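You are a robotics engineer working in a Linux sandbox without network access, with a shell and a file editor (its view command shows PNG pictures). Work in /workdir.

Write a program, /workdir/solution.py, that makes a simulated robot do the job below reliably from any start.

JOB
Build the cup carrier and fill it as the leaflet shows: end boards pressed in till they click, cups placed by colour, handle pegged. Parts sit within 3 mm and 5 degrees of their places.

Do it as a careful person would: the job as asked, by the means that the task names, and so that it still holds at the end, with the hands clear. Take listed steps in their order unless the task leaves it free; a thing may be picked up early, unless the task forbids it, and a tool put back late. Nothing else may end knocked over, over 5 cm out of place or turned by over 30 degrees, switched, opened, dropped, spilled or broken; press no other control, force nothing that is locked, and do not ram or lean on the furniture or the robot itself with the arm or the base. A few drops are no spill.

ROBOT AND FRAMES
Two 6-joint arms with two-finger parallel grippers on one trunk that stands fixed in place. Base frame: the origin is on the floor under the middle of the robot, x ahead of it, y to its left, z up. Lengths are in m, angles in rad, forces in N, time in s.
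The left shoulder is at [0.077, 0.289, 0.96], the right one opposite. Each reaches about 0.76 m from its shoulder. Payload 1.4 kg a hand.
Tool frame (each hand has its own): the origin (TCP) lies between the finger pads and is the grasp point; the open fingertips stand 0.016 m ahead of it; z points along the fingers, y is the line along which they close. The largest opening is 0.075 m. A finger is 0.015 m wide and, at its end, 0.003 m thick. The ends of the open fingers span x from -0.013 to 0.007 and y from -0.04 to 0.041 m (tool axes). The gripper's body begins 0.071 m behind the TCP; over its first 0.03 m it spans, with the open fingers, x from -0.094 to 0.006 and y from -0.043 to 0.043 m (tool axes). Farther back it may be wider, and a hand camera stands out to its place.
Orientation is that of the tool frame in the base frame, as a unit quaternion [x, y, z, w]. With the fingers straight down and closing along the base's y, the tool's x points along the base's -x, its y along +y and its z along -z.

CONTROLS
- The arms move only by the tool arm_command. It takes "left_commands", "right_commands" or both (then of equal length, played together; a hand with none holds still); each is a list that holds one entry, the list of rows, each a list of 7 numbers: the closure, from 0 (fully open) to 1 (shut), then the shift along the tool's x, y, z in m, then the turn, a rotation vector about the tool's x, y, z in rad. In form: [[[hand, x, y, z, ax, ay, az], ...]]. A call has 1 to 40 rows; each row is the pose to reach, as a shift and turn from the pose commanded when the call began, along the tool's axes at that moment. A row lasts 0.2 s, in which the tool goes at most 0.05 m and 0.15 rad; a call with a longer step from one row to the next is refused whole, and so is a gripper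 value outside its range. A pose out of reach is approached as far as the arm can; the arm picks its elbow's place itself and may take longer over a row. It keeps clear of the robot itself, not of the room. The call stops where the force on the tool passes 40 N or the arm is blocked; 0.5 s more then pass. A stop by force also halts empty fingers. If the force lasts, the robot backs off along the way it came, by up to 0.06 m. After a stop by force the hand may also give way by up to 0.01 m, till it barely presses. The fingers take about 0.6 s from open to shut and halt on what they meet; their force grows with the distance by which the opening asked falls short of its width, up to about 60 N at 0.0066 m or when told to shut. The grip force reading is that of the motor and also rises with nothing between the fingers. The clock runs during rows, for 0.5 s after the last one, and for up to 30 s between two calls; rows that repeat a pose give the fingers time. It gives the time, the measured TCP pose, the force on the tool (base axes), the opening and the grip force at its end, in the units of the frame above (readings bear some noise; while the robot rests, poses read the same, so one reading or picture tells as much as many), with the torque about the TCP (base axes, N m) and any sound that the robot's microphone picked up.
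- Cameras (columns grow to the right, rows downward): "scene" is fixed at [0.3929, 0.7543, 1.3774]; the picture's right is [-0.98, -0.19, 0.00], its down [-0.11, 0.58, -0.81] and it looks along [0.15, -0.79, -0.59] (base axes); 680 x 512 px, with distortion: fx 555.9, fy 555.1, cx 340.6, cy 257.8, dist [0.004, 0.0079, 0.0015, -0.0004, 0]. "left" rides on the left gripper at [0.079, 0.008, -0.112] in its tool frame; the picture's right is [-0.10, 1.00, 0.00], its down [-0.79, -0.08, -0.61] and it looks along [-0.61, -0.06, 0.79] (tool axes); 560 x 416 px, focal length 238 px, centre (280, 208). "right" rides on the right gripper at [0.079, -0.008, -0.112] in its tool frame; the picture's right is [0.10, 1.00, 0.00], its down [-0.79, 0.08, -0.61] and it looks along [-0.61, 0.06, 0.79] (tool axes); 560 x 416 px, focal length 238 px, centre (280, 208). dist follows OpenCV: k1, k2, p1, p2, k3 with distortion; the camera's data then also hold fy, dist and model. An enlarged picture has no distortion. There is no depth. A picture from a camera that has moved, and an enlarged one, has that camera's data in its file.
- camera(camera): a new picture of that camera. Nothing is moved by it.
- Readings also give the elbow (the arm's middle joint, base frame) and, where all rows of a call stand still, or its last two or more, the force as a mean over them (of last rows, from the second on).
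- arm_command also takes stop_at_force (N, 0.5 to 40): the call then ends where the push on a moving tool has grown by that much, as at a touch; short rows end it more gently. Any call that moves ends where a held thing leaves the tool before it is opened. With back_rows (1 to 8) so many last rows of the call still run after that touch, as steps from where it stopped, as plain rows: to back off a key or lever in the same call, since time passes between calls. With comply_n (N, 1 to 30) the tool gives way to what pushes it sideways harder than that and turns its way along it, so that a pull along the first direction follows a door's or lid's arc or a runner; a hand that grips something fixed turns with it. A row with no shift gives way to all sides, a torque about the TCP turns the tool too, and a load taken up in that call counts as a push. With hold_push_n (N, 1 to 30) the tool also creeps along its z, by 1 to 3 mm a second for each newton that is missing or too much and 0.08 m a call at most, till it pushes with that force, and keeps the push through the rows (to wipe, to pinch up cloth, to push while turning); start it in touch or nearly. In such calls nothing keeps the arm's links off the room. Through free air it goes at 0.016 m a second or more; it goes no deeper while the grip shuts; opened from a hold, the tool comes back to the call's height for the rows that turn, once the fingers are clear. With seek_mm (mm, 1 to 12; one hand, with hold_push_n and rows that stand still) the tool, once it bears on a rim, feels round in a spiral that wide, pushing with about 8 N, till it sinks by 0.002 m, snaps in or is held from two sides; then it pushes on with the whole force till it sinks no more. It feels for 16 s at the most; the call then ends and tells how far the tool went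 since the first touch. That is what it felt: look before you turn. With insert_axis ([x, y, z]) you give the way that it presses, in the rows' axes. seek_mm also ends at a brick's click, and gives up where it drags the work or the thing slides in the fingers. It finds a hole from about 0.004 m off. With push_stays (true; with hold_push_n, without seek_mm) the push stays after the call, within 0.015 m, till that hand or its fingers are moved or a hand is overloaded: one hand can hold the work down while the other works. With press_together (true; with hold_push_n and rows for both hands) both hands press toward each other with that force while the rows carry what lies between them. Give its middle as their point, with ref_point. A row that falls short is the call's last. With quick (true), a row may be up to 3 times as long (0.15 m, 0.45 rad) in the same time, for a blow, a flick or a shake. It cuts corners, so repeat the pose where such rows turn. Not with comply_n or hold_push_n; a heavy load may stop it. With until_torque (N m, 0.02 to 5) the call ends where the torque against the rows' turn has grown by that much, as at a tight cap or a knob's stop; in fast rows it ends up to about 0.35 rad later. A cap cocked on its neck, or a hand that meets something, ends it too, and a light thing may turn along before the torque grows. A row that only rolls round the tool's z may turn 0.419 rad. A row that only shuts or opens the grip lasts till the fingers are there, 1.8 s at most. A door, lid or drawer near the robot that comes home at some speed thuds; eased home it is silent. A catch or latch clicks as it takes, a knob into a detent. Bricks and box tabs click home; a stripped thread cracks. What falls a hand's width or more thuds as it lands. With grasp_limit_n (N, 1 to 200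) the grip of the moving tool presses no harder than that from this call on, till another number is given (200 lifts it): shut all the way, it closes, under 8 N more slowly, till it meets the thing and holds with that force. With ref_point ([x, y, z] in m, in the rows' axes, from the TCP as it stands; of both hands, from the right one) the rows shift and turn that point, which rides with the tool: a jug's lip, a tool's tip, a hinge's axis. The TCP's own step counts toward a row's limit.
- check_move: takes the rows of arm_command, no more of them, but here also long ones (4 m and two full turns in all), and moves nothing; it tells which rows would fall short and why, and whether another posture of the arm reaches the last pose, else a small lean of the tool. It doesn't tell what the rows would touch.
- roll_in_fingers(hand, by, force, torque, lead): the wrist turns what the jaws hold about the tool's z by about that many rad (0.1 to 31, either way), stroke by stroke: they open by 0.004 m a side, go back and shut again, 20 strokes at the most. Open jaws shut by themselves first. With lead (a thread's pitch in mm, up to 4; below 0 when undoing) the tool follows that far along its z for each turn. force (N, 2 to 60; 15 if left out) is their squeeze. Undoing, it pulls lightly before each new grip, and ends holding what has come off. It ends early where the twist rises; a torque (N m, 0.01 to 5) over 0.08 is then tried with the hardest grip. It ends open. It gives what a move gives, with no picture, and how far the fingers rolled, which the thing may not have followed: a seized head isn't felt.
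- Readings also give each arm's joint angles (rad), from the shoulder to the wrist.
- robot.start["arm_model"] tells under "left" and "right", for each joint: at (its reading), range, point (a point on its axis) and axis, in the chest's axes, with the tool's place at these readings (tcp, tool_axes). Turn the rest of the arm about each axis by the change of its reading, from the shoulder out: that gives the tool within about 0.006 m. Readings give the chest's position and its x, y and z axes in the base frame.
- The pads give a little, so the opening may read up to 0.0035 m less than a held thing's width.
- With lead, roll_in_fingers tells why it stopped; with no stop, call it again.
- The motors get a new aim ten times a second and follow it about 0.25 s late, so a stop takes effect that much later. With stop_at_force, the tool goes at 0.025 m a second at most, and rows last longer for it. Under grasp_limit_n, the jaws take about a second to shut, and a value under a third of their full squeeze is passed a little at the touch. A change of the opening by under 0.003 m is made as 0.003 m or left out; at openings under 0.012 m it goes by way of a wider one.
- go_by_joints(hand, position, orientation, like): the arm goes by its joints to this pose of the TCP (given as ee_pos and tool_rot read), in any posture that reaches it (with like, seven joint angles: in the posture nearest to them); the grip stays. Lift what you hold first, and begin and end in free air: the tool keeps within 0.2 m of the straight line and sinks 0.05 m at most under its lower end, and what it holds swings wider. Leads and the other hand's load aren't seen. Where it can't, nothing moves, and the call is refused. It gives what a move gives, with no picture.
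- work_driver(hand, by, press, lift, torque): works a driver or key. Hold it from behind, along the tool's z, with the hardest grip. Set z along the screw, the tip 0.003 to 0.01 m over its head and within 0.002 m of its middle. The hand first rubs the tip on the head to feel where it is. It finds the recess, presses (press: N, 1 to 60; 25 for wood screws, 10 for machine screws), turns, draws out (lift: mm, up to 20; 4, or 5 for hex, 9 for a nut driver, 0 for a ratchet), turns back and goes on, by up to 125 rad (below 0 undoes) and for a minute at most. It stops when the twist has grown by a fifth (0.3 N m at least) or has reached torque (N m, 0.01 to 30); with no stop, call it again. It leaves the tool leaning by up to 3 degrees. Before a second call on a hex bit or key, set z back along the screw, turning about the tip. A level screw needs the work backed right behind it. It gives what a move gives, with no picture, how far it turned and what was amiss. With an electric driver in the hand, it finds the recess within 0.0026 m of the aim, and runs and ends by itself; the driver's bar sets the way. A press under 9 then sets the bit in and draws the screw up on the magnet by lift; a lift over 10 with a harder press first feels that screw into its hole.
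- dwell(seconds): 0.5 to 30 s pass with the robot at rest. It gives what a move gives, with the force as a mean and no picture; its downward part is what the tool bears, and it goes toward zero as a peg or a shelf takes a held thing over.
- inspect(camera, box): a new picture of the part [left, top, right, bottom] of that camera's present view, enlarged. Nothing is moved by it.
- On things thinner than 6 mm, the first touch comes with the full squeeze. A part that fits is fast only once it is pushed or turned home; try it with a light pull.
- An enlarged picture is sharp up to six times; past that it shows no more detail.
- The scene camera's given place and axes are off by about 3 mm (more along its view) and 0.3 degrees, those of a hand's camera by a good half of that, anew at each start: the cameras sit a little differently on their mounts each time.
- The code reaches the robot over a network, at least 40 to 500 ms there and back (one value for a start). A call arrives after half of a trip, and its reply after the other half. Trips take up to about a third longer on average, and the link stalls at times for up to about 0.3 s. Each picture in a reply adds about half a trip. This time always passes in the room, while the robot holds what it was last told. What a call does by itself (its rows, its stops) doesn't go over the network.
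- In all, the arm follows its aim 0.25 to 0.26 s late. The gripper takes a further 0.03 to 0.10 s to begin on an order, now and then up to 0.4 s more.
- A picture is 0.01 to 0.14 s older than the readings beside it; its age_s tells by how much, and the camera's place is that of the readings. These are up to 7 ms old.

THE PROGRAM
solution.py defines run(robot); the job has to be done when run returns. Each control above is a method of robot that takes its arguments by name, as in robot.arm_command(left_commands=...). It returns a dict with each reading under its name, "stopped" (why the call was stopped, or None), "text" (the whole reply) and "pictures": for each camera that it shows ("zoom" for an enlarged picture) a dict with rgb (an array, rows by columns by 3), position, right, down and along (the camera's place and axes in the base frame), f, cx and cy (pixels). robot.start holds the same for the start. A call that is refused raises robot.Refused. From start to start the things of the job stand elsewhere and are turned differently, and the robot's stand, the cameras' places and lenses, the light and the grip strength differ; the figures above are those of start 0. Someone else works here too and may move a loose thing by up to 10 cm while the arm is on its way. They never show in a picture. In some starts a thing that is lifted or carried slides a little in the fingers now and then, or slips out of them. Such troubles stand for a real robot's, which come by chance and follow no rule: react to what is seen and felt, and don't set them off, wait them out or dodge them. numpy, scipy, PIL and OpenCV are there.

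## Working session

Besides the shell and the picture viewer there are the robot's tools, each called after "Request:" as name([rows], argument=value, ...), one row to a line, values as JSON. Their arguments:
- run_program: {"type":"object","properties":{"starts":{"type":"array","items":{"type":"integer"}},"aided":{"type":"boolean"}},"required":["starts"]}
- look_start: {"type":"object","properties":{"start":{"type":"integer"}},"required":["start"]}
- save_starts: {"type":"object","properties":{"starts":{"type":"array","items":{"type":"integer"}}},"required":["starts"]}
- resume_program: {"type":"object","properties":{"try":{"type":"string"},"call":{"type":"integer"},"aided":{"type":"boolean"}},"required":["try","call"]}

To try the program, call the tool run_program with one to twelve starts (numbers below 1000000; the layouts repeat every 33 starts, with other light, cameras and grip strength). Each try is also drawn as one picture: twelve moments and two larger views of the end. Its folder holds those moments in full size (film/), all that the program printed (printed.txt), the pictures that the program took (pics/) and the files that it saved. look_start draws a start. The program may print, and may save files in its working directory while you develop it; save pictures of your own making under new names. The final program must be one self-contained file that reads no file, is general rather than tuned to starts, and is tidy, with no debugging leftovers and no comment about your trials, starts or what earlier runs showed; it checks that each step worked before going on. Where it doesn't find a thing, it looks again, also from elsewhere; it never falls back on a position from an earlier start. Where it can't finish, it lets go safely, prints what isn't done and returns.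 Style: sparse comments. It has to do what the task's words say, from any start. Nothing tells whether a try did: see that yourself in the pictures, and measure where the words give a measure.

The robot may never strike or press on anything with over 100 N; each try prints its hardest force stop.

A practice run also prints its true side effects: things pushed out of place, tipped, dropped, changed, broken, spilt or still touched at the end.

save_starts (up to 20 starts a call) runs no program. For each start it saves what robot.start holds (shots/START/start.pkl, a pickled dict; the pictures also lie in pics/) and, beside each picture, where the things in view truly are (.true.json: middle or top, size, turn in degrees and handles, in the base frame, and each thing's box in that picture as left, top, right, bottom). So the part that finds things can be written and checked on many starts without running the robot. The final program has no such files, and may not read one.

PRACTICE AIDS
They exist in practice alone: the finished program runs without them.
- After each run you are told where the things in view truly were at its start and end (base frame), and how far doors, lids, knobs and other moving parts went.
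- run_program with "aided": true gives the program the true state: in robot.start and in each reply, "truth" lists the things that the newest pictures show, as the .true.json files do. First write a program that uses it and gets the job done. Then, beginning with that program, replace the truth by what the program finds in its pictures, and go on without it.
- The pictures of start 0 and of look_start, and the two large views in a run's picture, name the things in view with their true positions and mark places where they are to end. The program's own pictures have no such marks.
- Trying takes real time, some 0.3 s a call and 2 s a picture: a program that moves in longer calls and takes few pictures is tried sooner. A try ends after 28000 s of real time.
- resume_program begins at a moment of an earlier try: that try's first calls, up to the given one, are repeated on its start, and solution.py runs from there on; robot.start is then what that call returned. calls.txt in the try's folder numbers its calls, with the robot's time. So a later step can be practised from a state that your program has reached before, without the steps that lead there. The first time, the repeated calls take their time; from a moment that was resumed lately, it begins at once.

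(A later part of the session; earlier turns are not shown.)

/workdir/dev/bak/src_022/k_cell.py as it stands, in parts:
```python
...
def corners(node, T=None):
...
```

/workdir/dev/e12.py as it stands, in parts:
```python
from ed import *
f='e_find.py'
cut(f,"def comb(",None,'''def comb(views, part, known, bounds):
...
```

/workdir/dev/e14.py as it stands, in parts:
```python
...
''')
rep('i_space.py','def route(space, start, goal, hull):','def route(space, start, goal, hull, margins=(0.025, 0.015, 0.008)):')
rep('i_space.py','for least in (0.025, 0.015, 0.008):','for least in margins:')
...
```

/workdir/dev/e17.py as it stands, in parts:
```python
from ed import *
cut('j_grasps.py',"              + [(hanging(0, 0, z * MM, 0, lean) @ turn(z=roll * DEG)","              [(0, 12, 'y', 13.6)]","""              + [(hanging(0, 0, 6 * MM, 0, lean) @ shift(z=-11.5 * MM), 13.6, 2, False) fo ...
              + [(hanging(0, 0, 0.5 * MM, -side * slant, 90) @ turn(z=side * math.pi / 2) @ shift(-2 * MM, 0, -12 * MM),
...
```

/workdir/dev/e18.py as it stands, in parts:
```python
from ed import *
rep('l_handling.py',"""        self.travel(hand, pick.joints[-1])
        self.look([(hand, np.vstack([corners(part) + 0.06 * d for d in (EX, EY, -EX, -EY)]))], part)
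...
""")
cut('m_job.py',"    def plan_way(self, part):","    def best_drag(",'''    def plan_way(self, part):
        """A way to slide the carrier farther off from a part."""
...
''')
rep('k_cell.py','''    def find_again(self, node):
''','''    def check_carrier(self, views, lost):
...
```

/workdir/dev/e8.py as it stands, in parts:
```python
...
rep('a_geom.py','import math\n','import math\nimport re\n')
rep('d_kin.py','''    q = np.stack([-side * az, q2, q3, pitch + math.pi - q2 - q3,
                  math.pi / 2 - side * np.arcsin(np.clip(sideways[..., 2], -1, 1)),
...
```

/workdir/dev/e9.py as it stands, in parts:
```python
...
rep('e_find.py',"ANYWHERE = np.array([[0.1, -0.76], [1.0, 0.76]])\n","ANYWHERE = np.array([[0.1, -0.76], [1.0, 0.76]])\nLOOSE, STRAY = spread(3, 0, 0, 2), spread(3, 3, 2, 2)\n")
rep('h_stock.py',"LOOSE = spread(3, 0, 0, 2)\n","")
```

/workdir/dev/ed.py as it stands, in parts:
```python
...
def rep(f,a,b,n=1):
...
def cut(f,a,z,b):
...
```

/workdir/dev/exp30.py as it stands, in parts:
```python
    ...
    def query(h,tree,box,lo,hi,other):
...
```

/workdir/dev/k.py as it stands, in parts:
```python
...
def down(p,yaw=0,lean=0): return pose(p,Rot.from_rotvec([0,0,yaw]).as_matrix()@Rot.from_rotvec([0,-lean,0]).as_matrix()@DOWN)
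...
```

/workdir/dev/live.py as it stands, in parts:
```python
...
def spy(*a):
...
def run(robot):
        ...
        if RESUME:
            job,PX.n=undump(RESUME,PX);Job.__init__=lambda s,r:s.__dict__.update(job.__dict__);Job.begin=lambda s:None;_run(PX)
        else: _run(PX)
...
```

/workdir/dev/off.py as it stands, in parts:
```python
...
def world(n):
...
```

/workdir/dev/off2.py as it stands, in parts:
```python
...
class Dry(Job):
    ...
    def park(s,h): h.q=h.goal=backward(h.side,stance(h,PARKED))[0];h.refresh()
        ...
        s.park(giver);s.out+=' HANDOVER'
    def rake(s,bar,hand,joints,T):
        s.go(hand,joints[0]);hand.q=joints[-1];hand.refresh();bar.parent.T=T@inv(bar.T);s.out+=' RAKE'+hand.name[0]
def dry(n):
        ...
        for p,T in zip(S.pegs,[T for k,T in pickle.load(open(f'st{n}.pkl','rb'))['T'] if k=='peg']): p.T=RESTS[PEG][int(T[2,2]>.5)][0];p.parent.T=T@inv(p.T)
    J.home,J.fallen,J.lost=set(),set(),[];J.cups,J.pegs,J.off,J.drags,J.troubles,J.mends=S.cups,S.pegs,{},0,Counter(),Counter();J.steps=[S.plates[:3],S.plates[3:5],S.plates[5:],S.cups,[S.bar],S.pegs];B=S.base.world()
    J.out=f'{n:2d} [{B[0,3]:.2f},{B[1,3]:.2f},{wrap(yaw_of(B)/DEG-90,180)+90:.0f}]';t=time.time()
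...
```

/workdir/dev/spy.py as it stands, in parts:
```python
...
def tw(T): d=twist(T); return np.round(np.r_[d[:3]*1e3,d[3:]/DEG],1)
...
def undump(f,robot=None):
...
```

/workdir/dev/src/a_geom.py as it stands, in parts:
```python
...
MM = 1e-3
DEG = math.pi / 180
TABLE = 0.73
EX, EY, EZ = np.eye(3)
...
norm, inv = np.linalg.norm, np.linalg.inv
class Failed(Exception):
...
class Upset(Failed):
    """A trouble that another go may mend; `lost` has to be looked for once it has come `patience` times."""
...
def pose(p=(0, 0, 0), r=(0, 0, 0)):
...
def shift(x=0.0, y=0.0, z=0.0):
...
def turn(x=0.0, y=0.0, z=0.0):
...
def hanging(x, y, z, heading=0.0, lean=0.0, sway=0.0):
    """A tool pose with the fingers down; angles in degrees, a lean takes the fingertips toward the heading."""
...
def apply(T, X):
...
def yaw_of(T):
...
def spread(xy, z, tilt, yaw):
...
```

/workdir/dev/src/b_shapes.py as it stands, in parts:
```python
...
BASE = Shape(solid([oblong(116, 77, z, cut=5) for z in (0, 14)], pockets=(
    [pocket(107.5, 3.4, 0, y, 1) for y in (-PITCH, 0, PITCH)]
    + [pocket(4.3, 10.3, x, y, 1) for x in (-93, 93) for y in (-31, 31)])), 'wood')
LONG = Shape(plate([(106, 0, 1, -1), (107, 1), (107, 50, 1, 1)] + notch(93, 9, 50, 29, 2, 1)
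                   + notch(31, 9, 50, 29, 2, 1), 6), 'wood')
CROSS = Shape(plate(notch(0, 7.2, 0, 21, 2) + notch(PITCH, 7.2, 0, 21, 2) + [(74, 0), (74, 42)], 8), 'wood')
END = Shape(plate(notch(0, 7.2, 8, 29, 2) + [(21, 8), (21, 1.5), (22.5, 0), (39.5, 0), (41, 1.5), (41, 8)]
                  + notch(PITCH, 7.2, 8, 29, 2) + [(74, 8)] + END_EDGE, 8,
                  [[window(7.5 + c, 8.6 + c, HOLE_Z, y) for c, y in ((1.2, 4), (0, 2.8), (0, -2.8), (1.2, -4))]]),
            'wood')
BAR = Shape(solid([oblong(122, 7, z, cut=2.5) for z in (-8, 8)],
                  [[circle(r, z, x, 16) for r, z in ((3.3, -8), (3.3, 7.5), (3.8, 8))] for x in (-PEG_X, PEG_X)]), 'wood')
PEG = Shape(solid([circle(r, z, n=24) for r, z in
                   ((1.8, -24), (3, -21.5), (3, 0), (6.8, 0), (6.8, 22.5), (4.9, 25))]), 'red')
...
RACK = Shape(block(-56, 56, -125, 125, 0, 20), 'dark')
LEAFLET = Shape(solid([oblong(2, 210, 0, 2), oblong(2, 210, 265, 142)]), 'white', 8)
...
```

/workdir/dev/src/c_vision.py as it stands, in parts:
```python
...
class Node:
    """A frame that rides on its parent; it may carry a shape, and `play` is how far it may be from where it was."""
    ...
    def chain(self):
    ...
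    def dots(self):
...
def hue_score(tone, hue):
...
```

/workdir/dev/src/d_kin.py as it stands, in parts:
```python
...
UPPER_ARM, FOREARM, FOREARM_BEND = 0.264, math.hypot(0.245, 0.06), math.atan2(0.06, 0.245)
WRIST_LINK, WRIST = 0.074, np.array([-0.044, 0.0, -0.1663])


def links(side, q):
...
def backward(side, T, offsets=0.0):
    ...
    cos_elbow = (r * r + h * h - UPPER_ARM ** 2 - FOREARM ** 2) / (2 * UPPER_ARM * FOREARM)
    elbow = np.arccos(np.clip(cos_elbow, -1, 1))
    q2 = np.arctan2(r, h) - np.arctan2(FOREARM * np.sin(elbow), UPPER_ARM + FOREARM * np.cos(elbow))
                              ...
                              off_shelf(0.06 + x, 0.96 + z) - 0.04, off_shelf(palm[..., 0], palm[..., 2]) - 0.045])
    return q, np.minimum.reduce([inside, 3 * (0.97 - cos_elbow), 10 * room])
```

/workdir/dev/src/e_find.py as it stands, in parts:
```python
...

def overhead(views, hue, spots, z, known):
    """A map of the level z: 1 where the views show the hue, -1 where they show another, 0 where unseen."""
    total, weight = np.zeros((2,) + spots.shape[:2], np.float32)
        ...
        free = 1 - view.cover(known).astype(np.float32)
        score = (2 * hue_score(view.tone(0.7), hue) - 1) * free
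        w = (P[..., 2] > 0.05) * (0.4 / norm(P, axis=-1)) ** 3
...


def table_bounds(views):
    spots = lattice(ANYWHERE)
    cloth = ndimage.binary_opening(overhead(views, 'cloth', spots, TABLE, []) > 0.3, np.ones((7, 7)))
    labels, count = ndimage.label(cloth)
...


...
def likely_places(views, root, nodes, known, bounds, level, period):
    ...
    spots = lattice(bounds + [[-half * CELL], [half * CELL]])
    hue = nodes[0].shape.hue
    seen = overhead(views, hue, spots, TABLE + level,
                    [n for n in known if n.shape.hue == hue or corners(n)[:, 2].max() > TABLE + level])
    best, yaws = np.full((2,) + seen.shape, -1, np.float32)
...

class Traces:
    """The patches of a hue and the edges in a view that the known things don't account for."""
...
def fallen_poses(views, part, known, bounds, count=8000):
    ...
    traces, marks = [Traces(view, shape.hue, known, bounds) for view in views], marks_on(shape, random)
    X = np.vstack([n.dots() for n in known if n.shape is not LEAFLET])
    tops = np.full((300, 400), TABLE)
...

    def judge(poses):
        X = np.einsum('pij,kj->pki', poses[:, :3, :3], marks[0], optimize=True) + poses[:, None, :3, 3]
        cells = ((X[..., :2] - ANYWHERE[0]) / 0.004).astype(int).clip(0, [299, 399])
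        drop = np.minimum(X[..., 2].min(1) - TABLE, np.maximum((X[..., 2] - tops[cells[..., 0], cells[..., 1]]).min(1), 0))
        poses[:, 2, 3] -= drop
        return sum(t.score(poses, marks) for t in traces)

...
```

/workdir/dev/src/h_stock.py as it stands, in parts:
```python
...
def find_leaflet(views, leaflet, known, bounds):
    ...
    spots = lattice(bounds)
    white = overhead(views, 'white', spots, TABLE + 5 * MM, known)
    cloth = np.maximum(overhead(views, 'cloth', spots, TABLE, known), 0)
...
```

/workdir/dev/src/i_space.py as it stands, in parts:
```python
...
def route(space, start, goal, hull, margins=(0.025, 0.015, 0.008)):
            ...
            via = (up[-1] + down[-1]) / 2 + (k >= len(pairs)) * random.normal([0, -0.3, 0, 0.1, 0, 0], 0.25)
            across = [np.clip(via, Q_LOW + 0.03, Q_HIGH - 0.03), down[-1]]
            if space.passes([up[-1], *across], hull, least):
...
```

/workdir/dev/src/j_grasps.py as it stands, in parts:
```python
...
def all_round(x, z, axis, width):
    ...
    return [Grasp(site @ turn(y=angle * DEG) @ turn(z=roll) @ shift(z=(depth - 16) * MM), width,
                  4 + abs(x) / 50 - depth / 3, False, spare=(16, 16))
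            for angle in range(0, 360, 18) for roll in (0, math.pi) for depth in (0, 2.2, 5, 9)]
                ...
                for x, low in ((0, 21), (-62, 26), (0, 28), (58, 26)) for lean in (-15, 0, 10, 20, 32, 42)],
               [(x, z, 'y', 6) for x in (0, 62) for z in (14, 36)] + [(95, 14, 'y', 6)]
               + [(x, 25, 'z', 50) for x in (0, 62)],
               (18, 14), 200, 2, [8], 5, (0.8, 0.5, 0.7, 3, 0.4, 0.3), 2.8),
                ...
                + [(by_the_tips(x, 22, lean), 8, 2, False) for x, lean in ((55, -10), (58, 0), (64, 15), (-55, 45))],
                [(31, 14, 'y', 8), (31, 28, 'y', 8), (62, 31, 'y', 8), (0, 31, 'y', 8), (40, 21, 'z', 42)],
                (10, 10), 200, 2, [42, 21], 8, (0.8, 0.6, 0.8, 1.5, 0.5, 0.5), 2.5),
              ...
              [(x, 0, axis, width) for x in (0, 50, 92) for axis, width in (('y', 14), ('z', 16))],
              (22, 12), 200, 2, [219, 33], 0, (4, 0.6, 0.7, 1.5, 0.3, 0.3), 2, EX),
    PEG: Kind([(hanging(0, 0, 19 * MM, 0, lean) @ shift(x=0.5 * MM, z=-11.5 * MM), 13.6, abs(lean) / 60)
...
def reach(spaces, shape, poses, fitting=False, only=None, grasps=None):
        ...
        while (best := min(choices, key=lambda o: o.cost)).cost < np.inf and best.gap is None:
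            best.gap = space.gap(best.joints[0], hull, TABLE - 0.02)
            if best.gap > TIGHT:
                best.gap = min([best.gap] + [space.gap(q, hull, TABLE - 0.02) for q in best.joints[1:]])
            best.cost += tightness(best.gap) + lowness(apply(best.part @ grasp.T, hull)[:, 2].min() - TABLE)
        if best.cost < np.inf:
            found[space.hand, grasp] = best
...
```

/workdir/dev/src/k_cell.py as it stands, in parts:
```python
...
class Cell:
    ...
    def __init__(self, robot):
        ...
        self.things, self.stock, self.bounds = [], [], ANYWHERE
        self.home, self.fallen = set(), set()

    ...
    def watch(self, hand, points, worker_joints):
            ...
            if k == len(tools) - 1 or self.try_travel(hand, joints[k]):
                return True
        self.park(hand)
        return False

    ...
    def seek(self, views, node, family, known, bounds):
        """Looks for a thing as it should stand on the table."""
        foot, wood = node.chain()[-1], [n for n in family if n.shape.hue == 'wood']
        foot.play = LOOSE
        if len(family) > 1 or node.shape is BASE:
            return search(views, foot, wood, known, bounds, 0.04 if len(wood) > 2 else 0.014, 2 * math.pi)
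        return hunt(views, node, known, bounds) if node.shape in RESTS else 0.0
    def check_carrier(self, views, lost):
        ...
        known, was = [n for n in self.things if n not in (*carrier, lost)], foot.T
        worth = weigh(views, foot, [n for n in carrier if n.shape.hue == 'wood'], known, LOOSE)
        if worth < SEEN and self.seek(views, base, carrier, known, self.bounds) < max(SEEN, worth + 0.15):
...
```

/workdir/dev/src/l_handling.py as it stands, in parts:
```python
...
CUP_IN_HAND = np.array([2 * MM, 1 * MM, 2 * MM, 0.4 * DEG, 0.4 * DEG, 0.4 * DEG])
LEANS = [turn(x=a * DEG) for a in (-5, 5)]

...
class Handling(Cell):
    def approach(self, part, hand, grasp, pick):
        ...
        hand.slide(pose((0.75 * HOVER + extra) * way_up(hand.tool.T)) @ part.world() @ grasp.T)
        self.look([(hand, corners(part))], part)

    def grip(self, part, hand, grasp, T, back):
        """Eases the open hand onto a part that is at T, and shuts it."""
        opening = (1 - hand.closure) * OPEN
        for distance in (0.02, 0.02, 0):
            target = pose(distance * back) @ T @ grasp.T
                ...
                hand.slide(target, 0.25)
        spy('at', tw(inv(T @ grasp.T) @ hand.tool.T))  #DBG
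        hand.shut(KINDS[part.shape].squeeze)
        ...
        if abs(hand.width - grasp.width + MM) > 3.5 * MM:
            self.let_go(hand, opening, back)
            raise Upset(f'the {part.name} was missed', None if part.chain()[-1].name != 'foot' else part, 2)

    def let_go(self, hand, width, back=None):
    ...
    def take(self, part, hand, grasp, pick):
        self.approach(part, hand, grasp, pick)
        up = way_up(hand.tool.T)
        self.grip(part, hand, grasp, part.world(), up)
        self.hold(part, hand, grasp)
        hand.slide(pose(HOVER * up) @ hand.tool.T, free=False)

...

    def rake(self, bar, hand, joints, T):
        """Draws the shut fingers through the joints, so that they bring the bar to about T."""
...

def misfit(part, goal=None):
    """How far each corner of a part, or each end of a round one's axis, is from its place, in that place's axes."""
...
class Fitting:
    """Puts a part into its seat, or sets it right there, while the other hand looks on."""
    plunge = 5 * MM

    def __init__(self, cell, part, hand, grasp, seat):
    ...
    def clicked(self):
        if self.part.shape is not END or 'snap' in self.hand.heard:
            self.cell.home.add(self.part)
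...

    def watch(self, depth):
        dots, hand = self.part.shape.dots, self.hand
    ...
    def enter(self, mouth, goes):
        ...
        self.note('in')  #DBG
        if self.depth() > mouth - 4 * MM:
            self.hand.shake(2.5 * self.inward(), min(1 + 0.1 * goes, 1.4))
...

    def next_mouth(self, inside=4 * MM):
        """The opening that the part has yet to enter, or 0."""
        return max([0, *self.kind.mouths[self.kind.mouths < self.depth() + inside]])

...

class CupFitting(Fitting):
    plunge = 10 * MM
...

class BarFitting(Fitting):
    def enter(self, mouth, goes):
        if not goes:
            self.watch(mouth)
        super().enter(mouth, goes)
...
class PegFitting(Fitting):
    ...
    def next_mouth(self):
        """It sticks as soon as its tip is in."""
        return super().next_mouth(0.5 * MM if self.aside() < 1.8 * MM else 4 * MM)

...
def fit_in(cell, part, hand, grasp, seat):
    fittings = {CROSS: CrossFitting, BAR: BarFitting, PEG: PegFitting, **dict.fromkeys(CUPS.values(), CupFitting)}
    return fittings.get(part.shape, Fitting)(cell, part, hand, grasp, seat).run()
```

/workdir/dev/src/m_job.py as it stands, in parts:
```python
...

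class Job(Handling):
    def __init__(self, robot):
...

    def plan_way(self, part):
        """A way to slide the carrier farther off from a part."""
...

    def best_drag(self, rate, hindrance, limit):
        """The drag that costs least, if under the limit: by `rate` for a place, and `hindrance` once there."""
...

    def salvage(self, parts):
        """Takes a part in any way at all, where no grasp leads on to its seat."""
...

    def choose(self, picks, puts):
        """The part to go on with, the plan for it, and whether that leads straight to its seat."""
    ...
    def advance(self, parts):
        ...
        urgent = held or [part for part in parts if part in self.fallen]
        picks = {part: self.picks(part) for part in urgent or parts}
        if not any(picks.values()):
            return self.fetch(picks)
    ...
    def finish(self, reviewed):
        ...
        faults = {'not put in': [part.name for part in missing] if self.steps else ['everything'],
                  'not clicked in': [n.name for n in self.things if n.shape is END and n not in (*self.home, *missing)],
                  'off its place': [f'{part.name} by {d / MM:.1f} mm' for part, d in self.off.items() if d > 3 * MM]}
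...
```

View /workdir/dev/v/a.png

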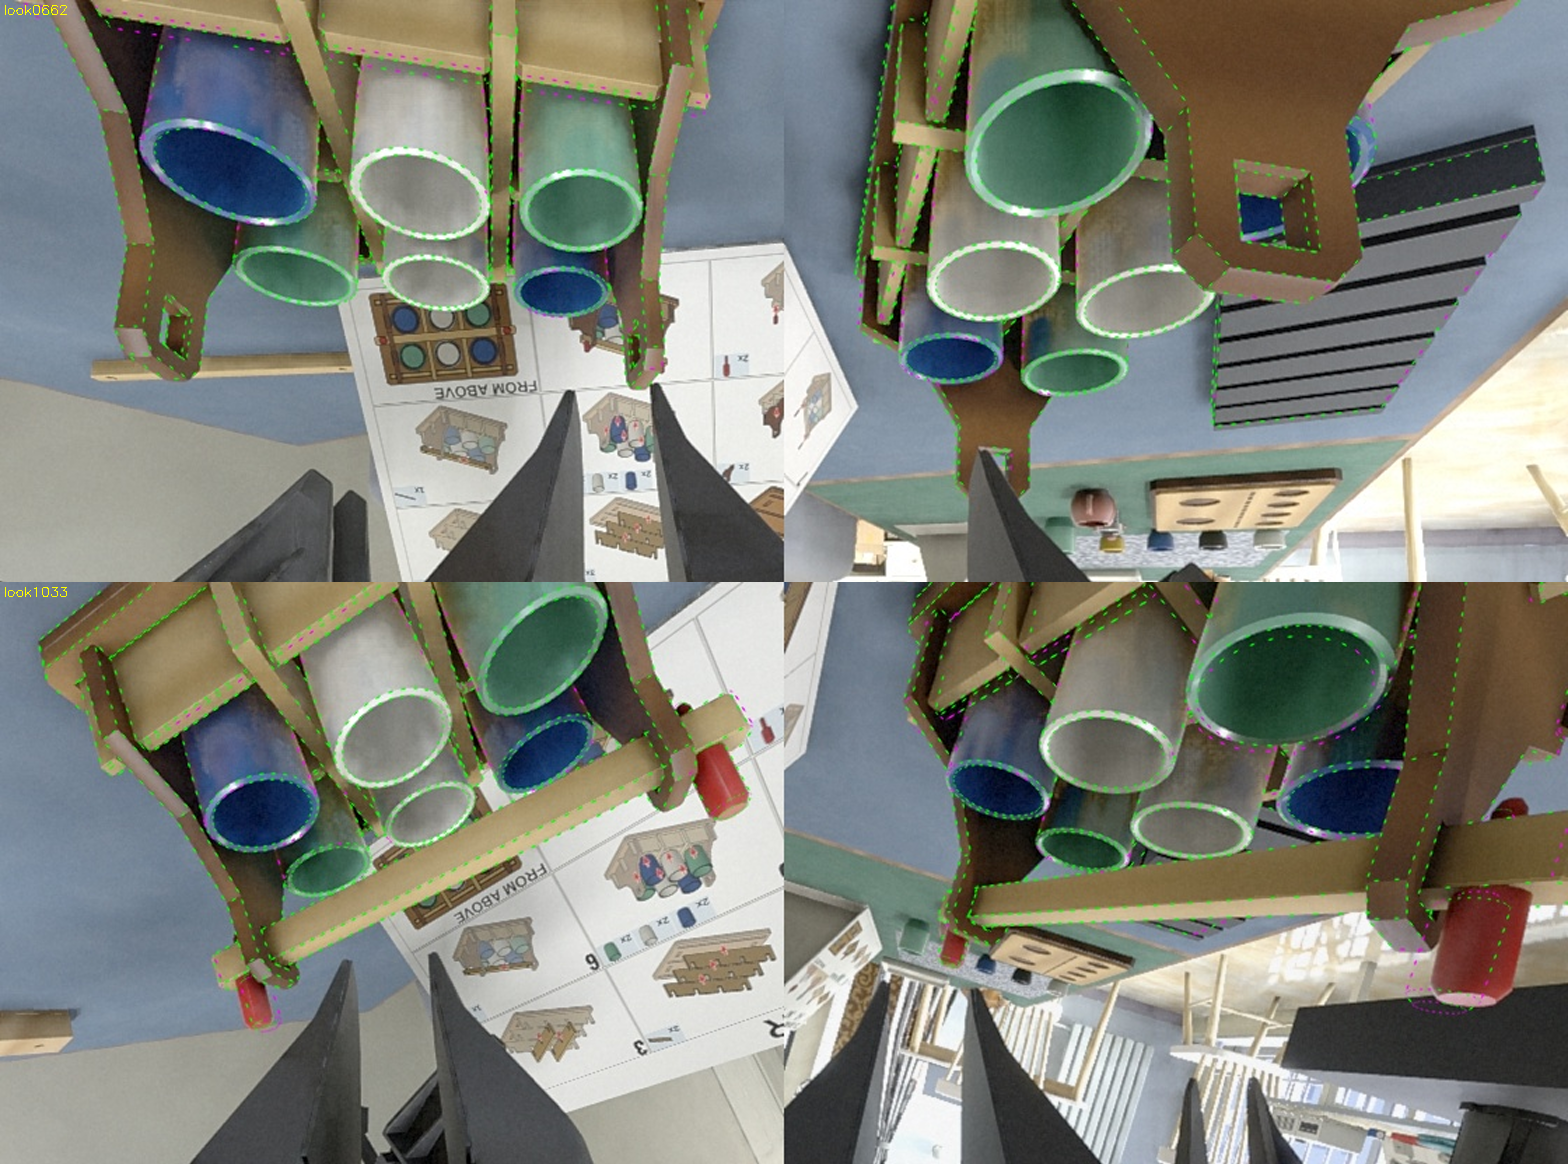

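```bash
cd /workdir/dev; cat ed.py; cat > e19.py <<'E'
from ed import *
# elbow limit
rep('d_kin.py',"elbow = np.arccos(np.clip(cos_elbow, -1, 1))","elbow = np.arccos(np.clip(cos_elbow, -1, STRETCHED))")
rep('d_kin.py',"3 * (0.97 - cos_elbow)","3 * (STRETCHED - 0.007 - cos_elbow)")
rep('d_kin.py',"WRIST_LINK, WRIST = 0.074, np.array([-0.044, 0.0, -0.1663])\n","WRIST_LINK, WRIST = 0.074, np.array([-0.044, 0.0, -0.1663])\nSTRETCHED = math.cos(0.31)\n")
rep('i_space.py',"across = [np.clip(via, Q_LOW + 0.03, Q_HIGH - 0.03), down[-1]]","across = [np.clip(via, Q_LOW + [0.03, 0.03, 0.57, 0.03, 0.03, 0.03], Q_HIGH - 0.03), down[-1]]")
rep('l_handling.py',"""        self.look([(hand, corners(part))], part)

    def grip(""","""        self.look([(hand, corners(part))], part)
        if hand.joints_for(part.world() @ grasp.T)[1] < -0.08:
            raise Upset(f'the {part.name} is farther off than it seemed')

    def grip(""")
# closer grips, lift straight up
cut('l_handling.py',"        for distance in (0.02, 0.02, 0):","        spy('at',","""        for distance, leeway in [(0.02, 1.5)] * 2 + [(0, 0)] + [(0, 1.3)] * 2 * (not grasp.fitting):
            target = pose(distance * back) @ T @ grasp.T
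            miss = target[:3, 3] - hand.tool.T[:3, 3]
            if norm(np.cross(miss, back) if distance else miss) > leeway * MM:
                hand.slide(target, 0.25)
""")
rep('l_handling.py',"""            self.let_go(hand, opening, back)
""","""            self.let_go(hand, opening, back)
            self.missed[part] += 1
""")
rep('k_cell.py',"self.home, self.fallen = set(), set()","self.home, self.fallen, self.missed = set(), set(), Counter()")
rep('l_handling.py',"""        up = way_up(hand.tool.T)
        self.grip(part, hand, grasp, part.world(), up)
        self.hold(part, hand, grasp)
        hand.slide(pose(HOVER * up) @ hand.tool.T, free=False)""","""        self.grip(part, hand, grasp, part.world(), way_up(hand.tool.T))
        self.hold(part, hand, grasp)
        hand.slide(shift(z=HOVER) @ hand.tool.T, free=False)""")
cut('l_handling.py',"    def rake(self, bar","def misfit(",'''    def sweep(self, part, hand, joints, T):
        """Draws the shut fingers through the joints, so that they bring a part to about T."""
        self.make_room(hand, joints)
        hand.open(0)
        self.travel(hand, joints[0])
        tools = np.array([hand.pose_at(q) for q in joints[1:]])
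        was = part.middle()
        self.look([(hand, corners(part))], part)
        tools = pose(part.middle() - was) @ tools
        for height in (0.022, 0):
            hand.slide(shift(z=height) @ tools[0], 0.25)
        hand.drive(np.clip(hand.joints_for(tools[1:])[0], Q_LOW, Q_HIGH), 0.25, free=False)
        part.parent.T, self.missed[part] = T @ inv(part.T), 0
        hand.open(OPEN)
        self.find_again(part)


''')
rep('l_handling.py',"""        tools = np.array([hand.pose_at(q) for q in joints[1:]])
        was = part.middle()
        self.look([(hand, corners(part))], part)
        tools = pose(part.middle() - was) @ tools
""","""        tools, was = np.array([hand.pose_at(q) for q in joints[1:]]), part.world()
        self.look([(hand, corners(part))], part)
        tools = pose(apply(part.world() @ inv(was), tools[0, :3, 3]) - tools[0, :3, 3]) @ tools
""")
# the bar's first hole
rep('l_handling.py',"    plunge = 5 * MM\n","    plunge, inside = 5 * MM, 4 * MM\n")
rep('l_handling.py',"if self.depth() > mouth - 4 * MM:","if self.depth() > mouth - self.inside:")
rep('l_handling.py','''    def next_mouth(self, inside=4 * MM):
        """The opening that the part has yet to enter, or 0."""
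        return max([0, *self.kind.mouths[self.kind.mouths < self.depth() + inside]])''','''    def next_mouth(self, inside=None):
        """The opening that the part has yet to enter, or 0."""
        return max([0, *self.kind.mouths[self.kind.mouths < self.depth() + (inside or self.inside)]])''')
rep('l_handling.py',"return super().next_mouth(0.5 * MM if self.aside() < 1.8 * MM else 4 * MM)","return super().next_mouth(0.5 * MM if self.aside() < 1.8 * MM else None)")
rep('l_handling.py',"class BarFitting(Fitting):\n","class BarFitting(Fitting):\n    plunge, inside = 14 * MM, 9 * MM\n\n")
rep('j_grasps.py',"[219, 33]","[219, 180, 33]")
# locked slats
rep('l_handling.py',"class CupFitting(Fitting):",'''class EndFitting(Fitting):
    def clicked(self):
        if 'snap' in self.hand.heard:
            self.cell.clicked.add(self.part)
            for slat in (n for n in self.cell.family(self.seat) if n.shape in (LONG, CROSS)):
                slat.parent.play = LOCKED
        return self.part in self.cell.clicked


class CupFitting(Fitting):''')
cut('l_handling.py',"        if self.part.shape is not END or 'snap'","    def watch(self, depth)","        return True\n\n")
rep('l_handling.py',"LEANS = [","LOCKED = spread(0.3, 0.2, 0.2, 0.1)\nLEANS = [")
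rep('l_handling.py',"fittings = {CROSS: CrossFitting, BAR: BarFitting, PEG: PegFitting, **dict","fittings = {CROSS: CrossFitting, END: EndFitting, BAR: BarFitting, PEG: PegFitting,\n                **dict")
rep('k_cell.py',"self.home, self.fallen","self.clicked, self.fallen")
rep('m_job.py',"(*self.home, *missing)","(*self.clicked, *missing)")
# finding the carrier with its cups
rep('e_find.py','''def overhead(views, hue, spots, z, known):
    """A map of the level z: 1 where the views show the hue, -1 where they show another, 0 where unseen."""''','''def overhead(views, hues, spots, z, known):
    """A map of the level z: 1 where the views show one of the hues, -1 where they show another, 0 where unseen."""''')
rep('e_find.py',"score = (2 * hue_score(view.tone(0.7), hue) - 1) * free","score = (2 * np.max([hue_score(view.tone(0.7), hue) for hue in hues], 0) - 1) * free")
rep('e_find.py',"overhead(views, 'cloth',","overhead(views, ['cloth'],")
rep('h_stock.py',"overhead(views, 'cloth',","overhead(views, ['cloth'],")
rep('h_stock.py',"overhead(views, 'white',","overhead(views, ['white'],")
rep('e_find.py',"""    hue = nodes[0].shape.hue
    seen = overhead(views, hue, spots, TABLE + level,
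                    [n for n in known if n.shape.hue == hue or""","""    hues = {n.shape.hue for n in nodes}
    seen = overhead(views, hues, spots, TABLE + level,
                    [n for n in known if n.shape.hue in hues or""")
rep('k_cell.py',"foot, wood = node.chain()[-1], [n for n in family if n.shape.hue == 'wood']","foot, parts = node.chain()[-1], [n for n in family if n.shape is not RACK]")
rep('k_cell.py',"search(views, foot, wood, known, bounds, 0.04 if len(wood) > 2 else 0.014","search(views, foot, parts, known, bounds, 0.04 if len(parts) > 2 else 0.014")
rep('k_cell.py',"weigh(views, foot, [n for n in carrier if n.shape.hue == 'wood'], known, LOOSE)","weigh(views, foot, carrier, known, LOOSE)")
# relief
cut('e_find.py',"    X = np.vstack([n.dots() for n in known if n.shape is not LEAFLET])","    def judge","    relief = Relief([n for n in known if n.shape is not LEAFLET])\n\n")
cut('e_find.py',"        cells = ((X[..., :2]","        return sum(t.score","        poses[:, 2, 3] -= np.minimum(X[..., 2].min(1) - TABLE, np.maximum(relief.under(X).min(1), 0))\n")
rep('e_find.py',"class Traces:",'''class Relief:
    """The height of the things at each spot of the table."""

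    def __init__(self, things):
        X, self.tops = np.vstack([n.dots() for n in things]), np.full((300, 400), TABLE)
        np.maximum.at(self.tops, self.cells(X), X[:, 2])

    def cells(self, X):
        cells = ((X[..., :2] - ANYWHERE[0]) / 0.004).astype(int).clip(0, np.subtract(self.tops.shape, 1))
        return cells[..., 0], cells[..., 1]

    def under(self, X):
        """How much air there is under each point."""
        return X[..., 2] - self.tops[self.cells(X)]


class Traces:''')
# pinches
rep('j_grasps.py',"4 + abs(x) / 50 - depth / 3, False","6 / (1 + depth / 2) + abs(x) / 50, False")
rep('j_grasps.py',"""[(x, z, 'y', 6) for x in (0, 62) for z in (14, 36)] + [(95, 14, 'y', 6)]
               + [(x, 25, 'z', 50) for x in (0, 62)],""","""[(x, z, 'y', 6) for x in (0, 62) for z in (14, 36)] + [(95, 14, 'y', 6)]
               + [(x, 25, 'z', 50) for x in (0, 48, 77)],""")
rep('j_grasps.py',"[(31, 14, 'y', 8), (31, 28, 'y', 8), (62, 31, 'y', 8), (0, 31, 'y', 8), (40, 21, 'z', 42)],","[(31, 14, 'y', 8), (31, 28, 'y', 8), (62, 31, 'y', 8), (0, 31, 'y', 8)]\n                + [(x, 21, 'z', 42) for x in (16, 48, 70)],")
rep('j_grasps.py',"""            best.gap = space.gap(best.joints[0], hull, TABLE - 0.02)
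            if best.gap > TIGHT:
                best.gap = min([best.gap] + [space.gap(q, hull, TABLE - 0.02) for q in best.joints[1:]])
            best.cost += tightness(best.gap) + lowness(apply(best.part @ grasp.T, hull)[:, 2].min() - TABLE)
""","""            best.cost += lowness(apply(best.part @ grasp.T, hull)[:, 2].min() - TABLE)
            best.gap = FAR_OFF
            for q in best.joints:
                if best.cost < np.inf and best.gap > TIGHT:
                    best.gap = min(best.gap, space.gap(q, hull, TABLE - 0.02))
            best.cost += tightness(best.gap)
""")
# planner
cut('m_job.py',"    def plan_way(self, part):","    def best_drag",'''    def plan_way(self, part, lane):
        """A way to slide the carrier clear of a part and of the points that an arm passes on its way there."""
        def rate(places):
            gaps = tree.query(np.einsum('pij,kj->pki', places[:, :3, :3], body) + places[:, None, :3, 3], 1, 0, 2, 0.03)[0]
            return unhandiness(places) + 1000 * np.maximum(0.025 - gaps.min(1), 0)

        start, tree = self.base.parent.T, tree_of(lane, part.dots())
        body = apply(inv(start), np.vstack([n.dots()[::17] for n in self.family(self.base)]))
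        beside = norm(apply(inv(start), part.dots())[:, :2] / BASE.hi[:2], np.inf, axis=1).min() > 1.02
        return self.best_drag(rate, lambda: 0, rate(start[None])[0] - 1) if beside else None

''')
cut('m_job.py',"    def salvage(self, parts):","    def choose(",'''    def any_hold(self, part):
        """The best (cost, hand, grasp, pick) by which a part can be taken at all."""
        kind = KINDS[part.shape]
        for grasps, without in ((kind.grasps, [part]), (kind.close_grasps, [part]), (kind.odd_grasps, [])):
            if picks := reach(self.spaces(*without), part.shape, [part.world()], grasps=grasps):
                return min(((key[1].cost + pick.cost, *key, pick) for key, pick in picks.items()), key=first)
        return np.inf, None, None, None

    def plan_push(self, part, way, far):
        """The best (cost, hand, joints) with which shut fingers push a part so far along a level way."""
        tools, costs = pushers(part.dots(), part.middle(), way)
        steps = [HOVER * EZ, *np.outer(np.linspace(0, far + 0.01, 5), way), far * way, far * way + HOVER * EZ]
        plans, hull = [], hull_at(0)
        for space, shy in zip(self.spaces(part), self.spaces()):
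            joints, strain = awkwardness(space.hand, np.array([pose(step) for step in steps]) @ tools[:, None])
            for k in np.argsort(costs + strain)[:min(60, np.isfinite(strain).sum())]:
                if min(shy.gap(q, hull, 0) for q in joints[k, :2]) > 0.006:
                    gap = min(space.gap(q, hull, 0) for q in joints[k])
                    plans.append((costs[k] + strain[k] + tightness(gap), space.hand, joints[k]))
        return min(plans, key=first, default=(np.inf, None, None))

    def plan_nudge(self, part, limit):
        """A push that takes a loose part to where the cost of taking it is under the limit."""
        others, X, foot = [n for n in self.things if n is not part], part.dots(), part.parent
        relief, tree, start, best = Relief(others), tree_of(*(n.dots() for n in others)), foot.T, (limit, None)
        for angle, far in itertools.product(range(0, 360, 45), (0.035, 0.07)):
            way = turn(z=yaw_of(part.world()) + angle * DEG)[:3, 0]
            moved = X + np.linspace(0, far, 8)[:, None, None] * way
            sunk, middle = (relief.under(moved) < -3 * MM).mean(1), (part.middle() + far * way)[:2]
            if sunk.max() > sunk[0] + 0.015 or min(*(middle - self.bounds[0]), *(self.bounds[1] - middle)) < 0.05:
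                continue
            cost, hand, joints = self.plan_push(part, way, far)
            cost = 0.3 * cost + 15 * far + 30 * max(norm(abs(middle) - [0.06, 0.3]) - 0.5, 0)
            if cost < best[0]:
                foot.T = pose(far * way) @ start
                cost += min(self.any_hold(part)[0], 30 - 300 * np.minimum(tree.query(moved[-1])[0], 0.04).mean())
                spy('nudge', angle, far, round(cost, 1), hand.name)  #DBG
                best = min(best, (cost, (hand, joints, part.world())), key=first)
                foot.T = start
        return best[1]

    def salvage(self, parts):
        """Takes a part in any way at all, or first pushes it into the open."""
        holds = {part: self.any_hold(part) for part in parts}
        part = min(holds, key=lambda p: holds[p][0])
        cost, hand, grasp, pick = holds[part]
        cost += 4 * self.missed[part]
        spy('SALVAGE', part.name, cost, hand and (hand.name, tw(grasp.T), pick.gap, pick.cost))  #DBG
        if cost > 10 and self.family(part) == [part] and (plan := self.plan_nudge(part, cost)):
            self.count(f'the {part.name} lies badly')
            self.sweep(part, *plan)
        elif hand:
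            self.take(part, hand, grasp, pick)
        else:
            raise Failed(f'the {part.name} is out of reach')

    def blocker(self, part):
        """A peg, or else the carrier, that keeps a part from being taken or raked, and the points that the arm passes."""
        things, pegs = self.things, [n for n in self.pegs if n in self.things and not self.fitted(n) and n is not part]
        try:
            for node in sorted(pegs, key=lambda n: norm(n.middle() - part.middle())) + [self.base]:
                self.things = [n for n in self.things if n not in self.family(node)]
                ways = sorted(((o.cost + g.cost, hand, o.joints) for (hand, g), o in self.picks(part).items()), key=first)
                if way := ways[0][1:] if ways else self.plan_rake(part):
                    return node, np.vstack([n.dots() for q in way[1] for n in way[0].ghost(q)])
            return None, None
        finally:
            self.things = things

    def clear_way(self, part):
        """Moves what keeps the hands from a part; tells whether there was such a thing."""
        node, lane = self.blocker(part)
        if node is self.base and self.drags < 3 and (plan := self.plan_way(part, lane)):
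            self.shift_carrier(plan)
            return True
        if node in self.pegs:
            self.count('a peg lies in the way')
            _, hand, grasp, pick, put = self.plan_relay(node, self.picks(node), self.puts(node), part)
            if hand:
                self.take(node, hand, grasp, pick)
                self.set_down(hand, put)
                return True
        return False

    def rake(self, part):
        if plan := self.plan_rake(part):
            self.count('the bar lies too far off')
            self.sweep(part, *plan)
        return bool(plan)

    def fetch(self, picks):
        """Where the parts lie badly, the bar is raked nearer, the way is cleared, or one is taken anyhow."""
        part = next(iter(picks))
        if not self.rake(part) and (picks[part] or not self.clear_way(part)):
            self.salvage(list(picks))

    def beyond_reach(self, part):
        keys = dict.fromkeys(itertools.product(self.hands, KINDS[part.shape].grasps), 0)
        return outlook(part.parent.T[None], part.shape, part.T, keys)[0] == np.inf

''')
rep('m_job.py',"""        picks = {part: self.picks(part) for part in urgent or parts}
""","""        bar_is_loose = self.bar in self.things and self.family(self.bar) == [self.bar]
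        if not urgent and bar_is_loose and self.beyond_reach(self.bar) and self.rake(self.bar):
            return None
        picks = {part: self.picks(part) for part in urgent or parts}
""")
rep('m_job.py',"class Job(Handling):",'''def pushers(X, middle, way):
    """Poses of shut fingers just behind a part that has the points X, and how poorly each of them would push it."""
    lane = X[abs((X - middle) @ np.cross(EZ, way)) < 0.008]
    rear = lane[lane @ way < (lane @ way).min() + 0.012]
    hull, tools, costs = hull_at(0), [], []
    for heading, lean, roll in itertools.product(range(-120, 121, 20), (0, 15, 30, 45), range(-90, 91, 30)):
        tool = hanging(0, 0, 0, heading, lean) @ turn(z=roll * DEG)
        H = apply(tool, hull)
        tip = H[H[:, 2].argmin()]
        for low in {rear[:, 2].min() + MM, max(rear[:, 2].min() + MM, rear[:, 2].max() - 0.008)}:
            front = max(H[H[:, 2] < tip[2] + rear[:, 2].max() - low] - tip, key=way.dot, default=np.zeros(3))
            spot = middle + way * ((rear - middle) @ way).min() - way * (0.01 + front @ way)
            tools.append(pose(np.r_[spot[:2], low] - tip) @ tool)
            costs.append(150 * norm(front[:2]) + 60 * (low - rear[:, 2].min()) + 2 * (1 - abs(tool[:3, 1] @ way)))
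    return np.array(tools), np.array(costs)


class Job(Handling):''')
E
cp -r src bak/src_031b; python e19.py; sed -i 's/J.home,J.fallen,J.lost=set(),set(),\[\]/J.clicked,J.fallen,J.lost,J.missed=set(),set(),[],Counter()/; s/def rake(s,bar,hand,joints,T):/def sweep(s,bar,hand,joints,T):/' off2.py
cat >> spy.py <<'E'
def upgrade(job):
    if not hasattr(job,'missed'): job.missed=Counter();job.clicked={n for n in job.home if n.shape is END}
    return job
E
sed -i 's/job,PX.n=undump(RESUME,PX);/job,PX.n=undump(RESUME,PX);upgrade(job);/' live.py
cat > t88.py <<'E'
from off2 import *
import dbg
J,_=undump(sys.argv[1]);upgrade(J);J.__class__=Dry;J.out='';t=time.time()
for h in J.hands: h.robot=None
if len(sys.argv)>3 and sys.argv[3]!='v':
    part=[n for n in J.things if n.parent.name=='foot' and n.shape in (LONG,CROSS,END)][0] if 0 else None
try: J.work()
except Failed as e: J.out+=' FAILED '+str(e)
print(J.out,f'({time.time()-t:.0f}s)')
E
ls ../runs/031_start6[123]/ck*.pkl | tr '\n' ' '; cat off.py dbg.py | head -50
```

```text
import sys
def rep(f,a,b,n=1):
    p='/workdir/dev/src/'+f;s=open(p).read()
    assert s.count(a)>=1,(f,a)
    assert n==0 or s.count(a)==n,(f,a,s.count(a))
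    open(p,'w').write(s.replace(a,b))
def cut(f,a,z,b):
    "replace from the start of a up to (not including) z; z=None: to the end"
    p='/workdir/dev/src/'+f;s=open(p).read()
    assert s.count(a)==1,(f,a,s.count(a))
    i=s.index(a);j=len(s) if z is None else s.index(z,i+1)
    open(p,'w').write(s[:i]+b+s[j:])
../runs/031_start61/ck0032.pkl ../runs/031_start61/ck0074.pkl ../runs/031_start61/ck0090.pkl ../runs/031_start61/ck0119.pkl ../runs/031_start61/ck0135.pkl ../runs/031_start61/ck0158.pkl ../runs/031_start61/ck0167.pkl ../runs/031_start61/ck0191.pkl ../runs/031_start62/ck0032.pkl ../runs/031_start62/ck0073.pkl ../runs/031_start62/ck0091.pkl ../runs/031_start62/ck0120.pkl ../runs/031_start62/ck0131.pkl ../runs/031_start63/ck0032.pkl ../runs/031_start63/ck0060.pkl ../runs/031_start63/ck0077.pkl ../runs/031_start63/ck0109.pkl ../runs/031_start63/ck0140.pkl ../runs/031_start63/ck0177.pkl ../runs/031_start63/ck0187.pkl from dbg import *
class R0:
    def __init__(s,n): s.start=load(n)
def world(n):
    r=R0(n);H=[Hand(r,'left',1),Hand(r,'right',-1)]
    for h in H: h.q=h.goal=backward(h.side,stance(h,PARKED))[0];h.refresh()
    S=Stock.__new__(Stock);tr=truth(n);N=tnodes(tr)
    S.base=loose('base',BASE,N['base'].T);S.rack=loose('rack',RACK,N['rack'].T)
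    S.plates=[Node(nm,s,parent=seated(shift(0,(k-3)*.036,.006),S.rack.parent,IN_RACK)) for k,(nm,s) in enumerate(zip('LLLXXEE',[LONG]*3+[CROSS]*2+[END]*2))]
    C=[N[k].T for k in N if k[0]=='c'];rng=np.random.default_rng(n);rng.shuffle(C)
    S.cups=[loose('c',CUPS[h],T) for T,h in zip(C,['blue','green','white']*2)]
    S.bar=loose('B',BAR,shift(z=-.008)@N['bar'].T);S.pegs=[]
    for t in tr:
        if t['name']=='handle peg':
            p=loose('p',PEG,flat(*t['centre'][:2],rng.uniform(0,7)));S.pegs.append(p)
            if not t['tilt']: p.T=shift(z=.03)
    S.things=[S.base,S.rack,*S.plates,*S.cups,S.bar,*S.pegs]
    return H,S
if __name__=='__main__':
  for n in range(int(sys.argv[1]),33,2):
    H,S=world(n);t=time.time();out=''
    if len(sys.argv)>2: S.base.parent.T=flat(*eval(sys.argv[2]))
    free={k:list(v) for k,v in PLACES.items()}
    for p in [*S.plates,*sorted(S.cups,key=lambda c:c.shape.hue=='white'),S.bar,*S.pegs]:
        if not free[p.shape]: continue
        sp=[Space(h,[x for x in S.things if x is not p]) for h in H];B=S.base.world()
        picks=reach(sp,p.shape,[p.world()]);puts=reach(sp,p.shape,[B@T for T in free[p.shape]],True)
        b=pair(picks,puts);k=0
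        if b[1]: k=int(np.argmin([norm((B@T)[:3,3]-b[4].part[:3,3]) for T in free[p.shape]]));out+=f' {p.name}{b[1].name[0]}{b[0]:<4.1f}'
        else: out+=f' {p.name}'+('-' if picks else 'P')+('-' if puts else 'Q')+'***'
        p.T=np.eye(4);p.parent=Node('s',T=free[p.shape].pop(k),parent=S.base.parent)
    print(f'{n:2d} {B[0,3]:.2f} {B[1,3]:5.2f} {wrap(yaw_of(B)/DEG-90,180)+90:4.0f}',out,round(time.time()-t),flush=True)
import glob,pickle,json,sys,time
for f in sorted(glob.glob('/workdir/dev/src/*.py')): exec(compile(open(f).read(),f,'exec'),globals())
exec(open("/workdir/dev/spy.py").read())
np.set_printoptions(precision=4,suppress=True,linewidth=190)
def load(s): return pickle.load(open(f'/workdir/shots/{s}/start.pkl','rb'))
def truth(s):
    T={}
    for c in ['scene','left','right']:
        for t in json.load(open(f'/workdir/shots/{s}/pics/000_{c}.true.json'))['things']: T[(t['name'],tuple(t['centre']))]=t
    return list(T.values())
def tnodes(tr):
    N={}
    g=lambda n:[t for t in tr if t['name']==n]
    t=g('carrier base')[0];N['base']=Node('base',BASE,flat(*t['centre'][:2],t['yaw']*DEG))
    L=g('long slat');C=g('cross slat')
    pts=np.array([t['centre'][:2] for t in sorted(L+C,key=lambda t:t['centre'][1])]);d=unit(pts[-1]-pts[0]);yaw=math.atan2(d[1],d[0])-math.pi/2
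    c=pts.mean(0)+d*.036
    N['rack']=Node('rack',RACK,flat(*c,yaw))
```

```bash
cd /workdir/dev; cat > t89.py <<'E'
from off2 import *
import dbg
r,ck,fd=sys.argv[1].split(':')
J,_=undump(f'../runs/{r}/ck{ck}.pkl');upgrade(J);J.__class__=Dry;J.out='';t=time.time()
for h in J.hands: h.robot=None
_,fam,_=undump(f'../runs/{r}/find{fd}.pkl')
h=[h for h in J.hands if h.load][0];p=h.load;h.load=None
p.parent=Node('foot',T=fam[0].parent.T,play=STRAY);p.T=fam[0].T;J.fallen.add(p)
for h in J.hands: J.park(h)
try:
    while not J.fitted(p):
        t0=time.time();J.proceed();print('step',round(time.time()-t0),J.out,flush=True)
except Failed as e: J.out+=' FAILED '+str(e)
print(J.out,f'({time.time()-t:.0f}s)')
E
export OMP_NUM_THREADS=1; (python t89.py 031_start61:0167:0181 v > v/o61.txt 2>&1; python t89.py 031_start62:0131:0146 v > v/o62.txt 2>&1) & python t89.py 031_start63:0187:0203 v > v/o63.txt 2>&1; wait; tail -n 30 v/o6[123].txt | cut -c1-220
```

```text
==> v/o61.txt <==
  . SALVAGE cross slat 8.05290783484963 ('left', array([65.7, 13.1, 21. , 89.2, 14.1, 14.1]), np.float64(0.006053940269859942), np.float64(3.7957649777067743))
step 2 
  . handover 23.2 [ 80.5  -3.4  21.   59.8 -82.3 -82.3] [ 0.6288  0.4588  2.0253 -0.555   1.5893 -0.7481] [0.3704 0.2472 1.5737 0.6901 1.4875 1.4057]
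step 4  HANDOVER
  . handover 4.2 [ 30.3   0.   38.2   0.  162.    0. ] [ 0.5153 -0.1219  2.3748 -0.535   1.5078  0.9474] [0.4055 0.376  1.2766 0.8591 1.4513 1.4077]
step 2  HANDOVER HANDOVER
  . PLAN cross slat left True 3.0 [ 30.3   0.   38.2   0.  162.    0. ] None 0.010807029088950922 [ 0.586   0.683   1.6979  0.3881  1.5634 -0.0661]
step 1  HANDOVER HANDOVER cross slatl10
 HANDOVER HANDOVER cross slatl10 (9s)

==> v/o62.txt <==
  . SALVAGE long slat inf None
  . nudge 0 0.035 23.3 left
  . nudge 0 0.07 24.7 left
  . nudge 180 0.035 23.0 left
  . nudge 180 0.07 24.0 left
step 5  RAKEl
  . SALVAGE long slat inf None
  . nudge 0 0.035 22.8 left
  . nudge 0 0.07 23.8 left
  . nudge 180 0.035 22.4 left
  . nudge 180 0.07 13.4 left
step 6  RAKEl RAKEl
  . SALVAGE long slat 11.905122434373343 ('left', array([  43.1,   15.2,   25. ,  -18.6,  117.6, -117.6]), np.float64(0.004974685496689985), np.float64(4.945122434373342))
  . nudge 0 0.035 22.4 left
  . nudge 0 0.07 22.7 left
  . nudge 180 0.035 22.2 left
  . nudge 180 0.07 12.4 left
step 6  RAKEl RAKEl
  . handover 4.5 [-10.1   0.   37.2   0.  138.    0. ] [ 0.6453 -0.3442  2.3001 -0.0202  1.5629  0.7979] [ 0.8478 -0.3718  2.5095 -0.3769  1.6539  0.5574]
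step 3  RAKEl RAKEl HANDOVER
  . PLAN long slat right True 3.3 [-10.1   0.   37.2   0.  138.    0. ] None 0.013095583785327231 [ 0.5138  0.9608  1.3216  0.4533  0.9392 -0.9318]
step 1  RAKEl RAKEl HANDOVER long slatr14
 RAKEl RAKEl HANDOVER long slatr14 (21s)

==> v/o63.txt <==
  . SALVAGE cross slat 7.358591045384117 ('left', array([ 81.2,   8.1,  21. ,  82.7, -42.1, -42.1]), np.float64(0.007379509569177043), np.float64(3.101448188241259))
step 2 
  . handover 5.8 [ 30.3   0.   38.2   0.  162.    0. ] [ 1.1476 -0.0793  2.3812  0.3312  2.3155 -1.4126] [0.535  0.6855 1.5192 0.8799 0.9389 1.4548]
step 4  HANDOVER
  . PLAN cross slat right True 3.4 [ 30.3   0.   38.2   0.  162.    0. ] None 0.010358429606234221 [0.7045 0.8361 1.4071 0.5835 1.7642 0.5769]
step 1  HANDOVER cross slatr9
 HANDOVER cross slatr9 (6s)
```

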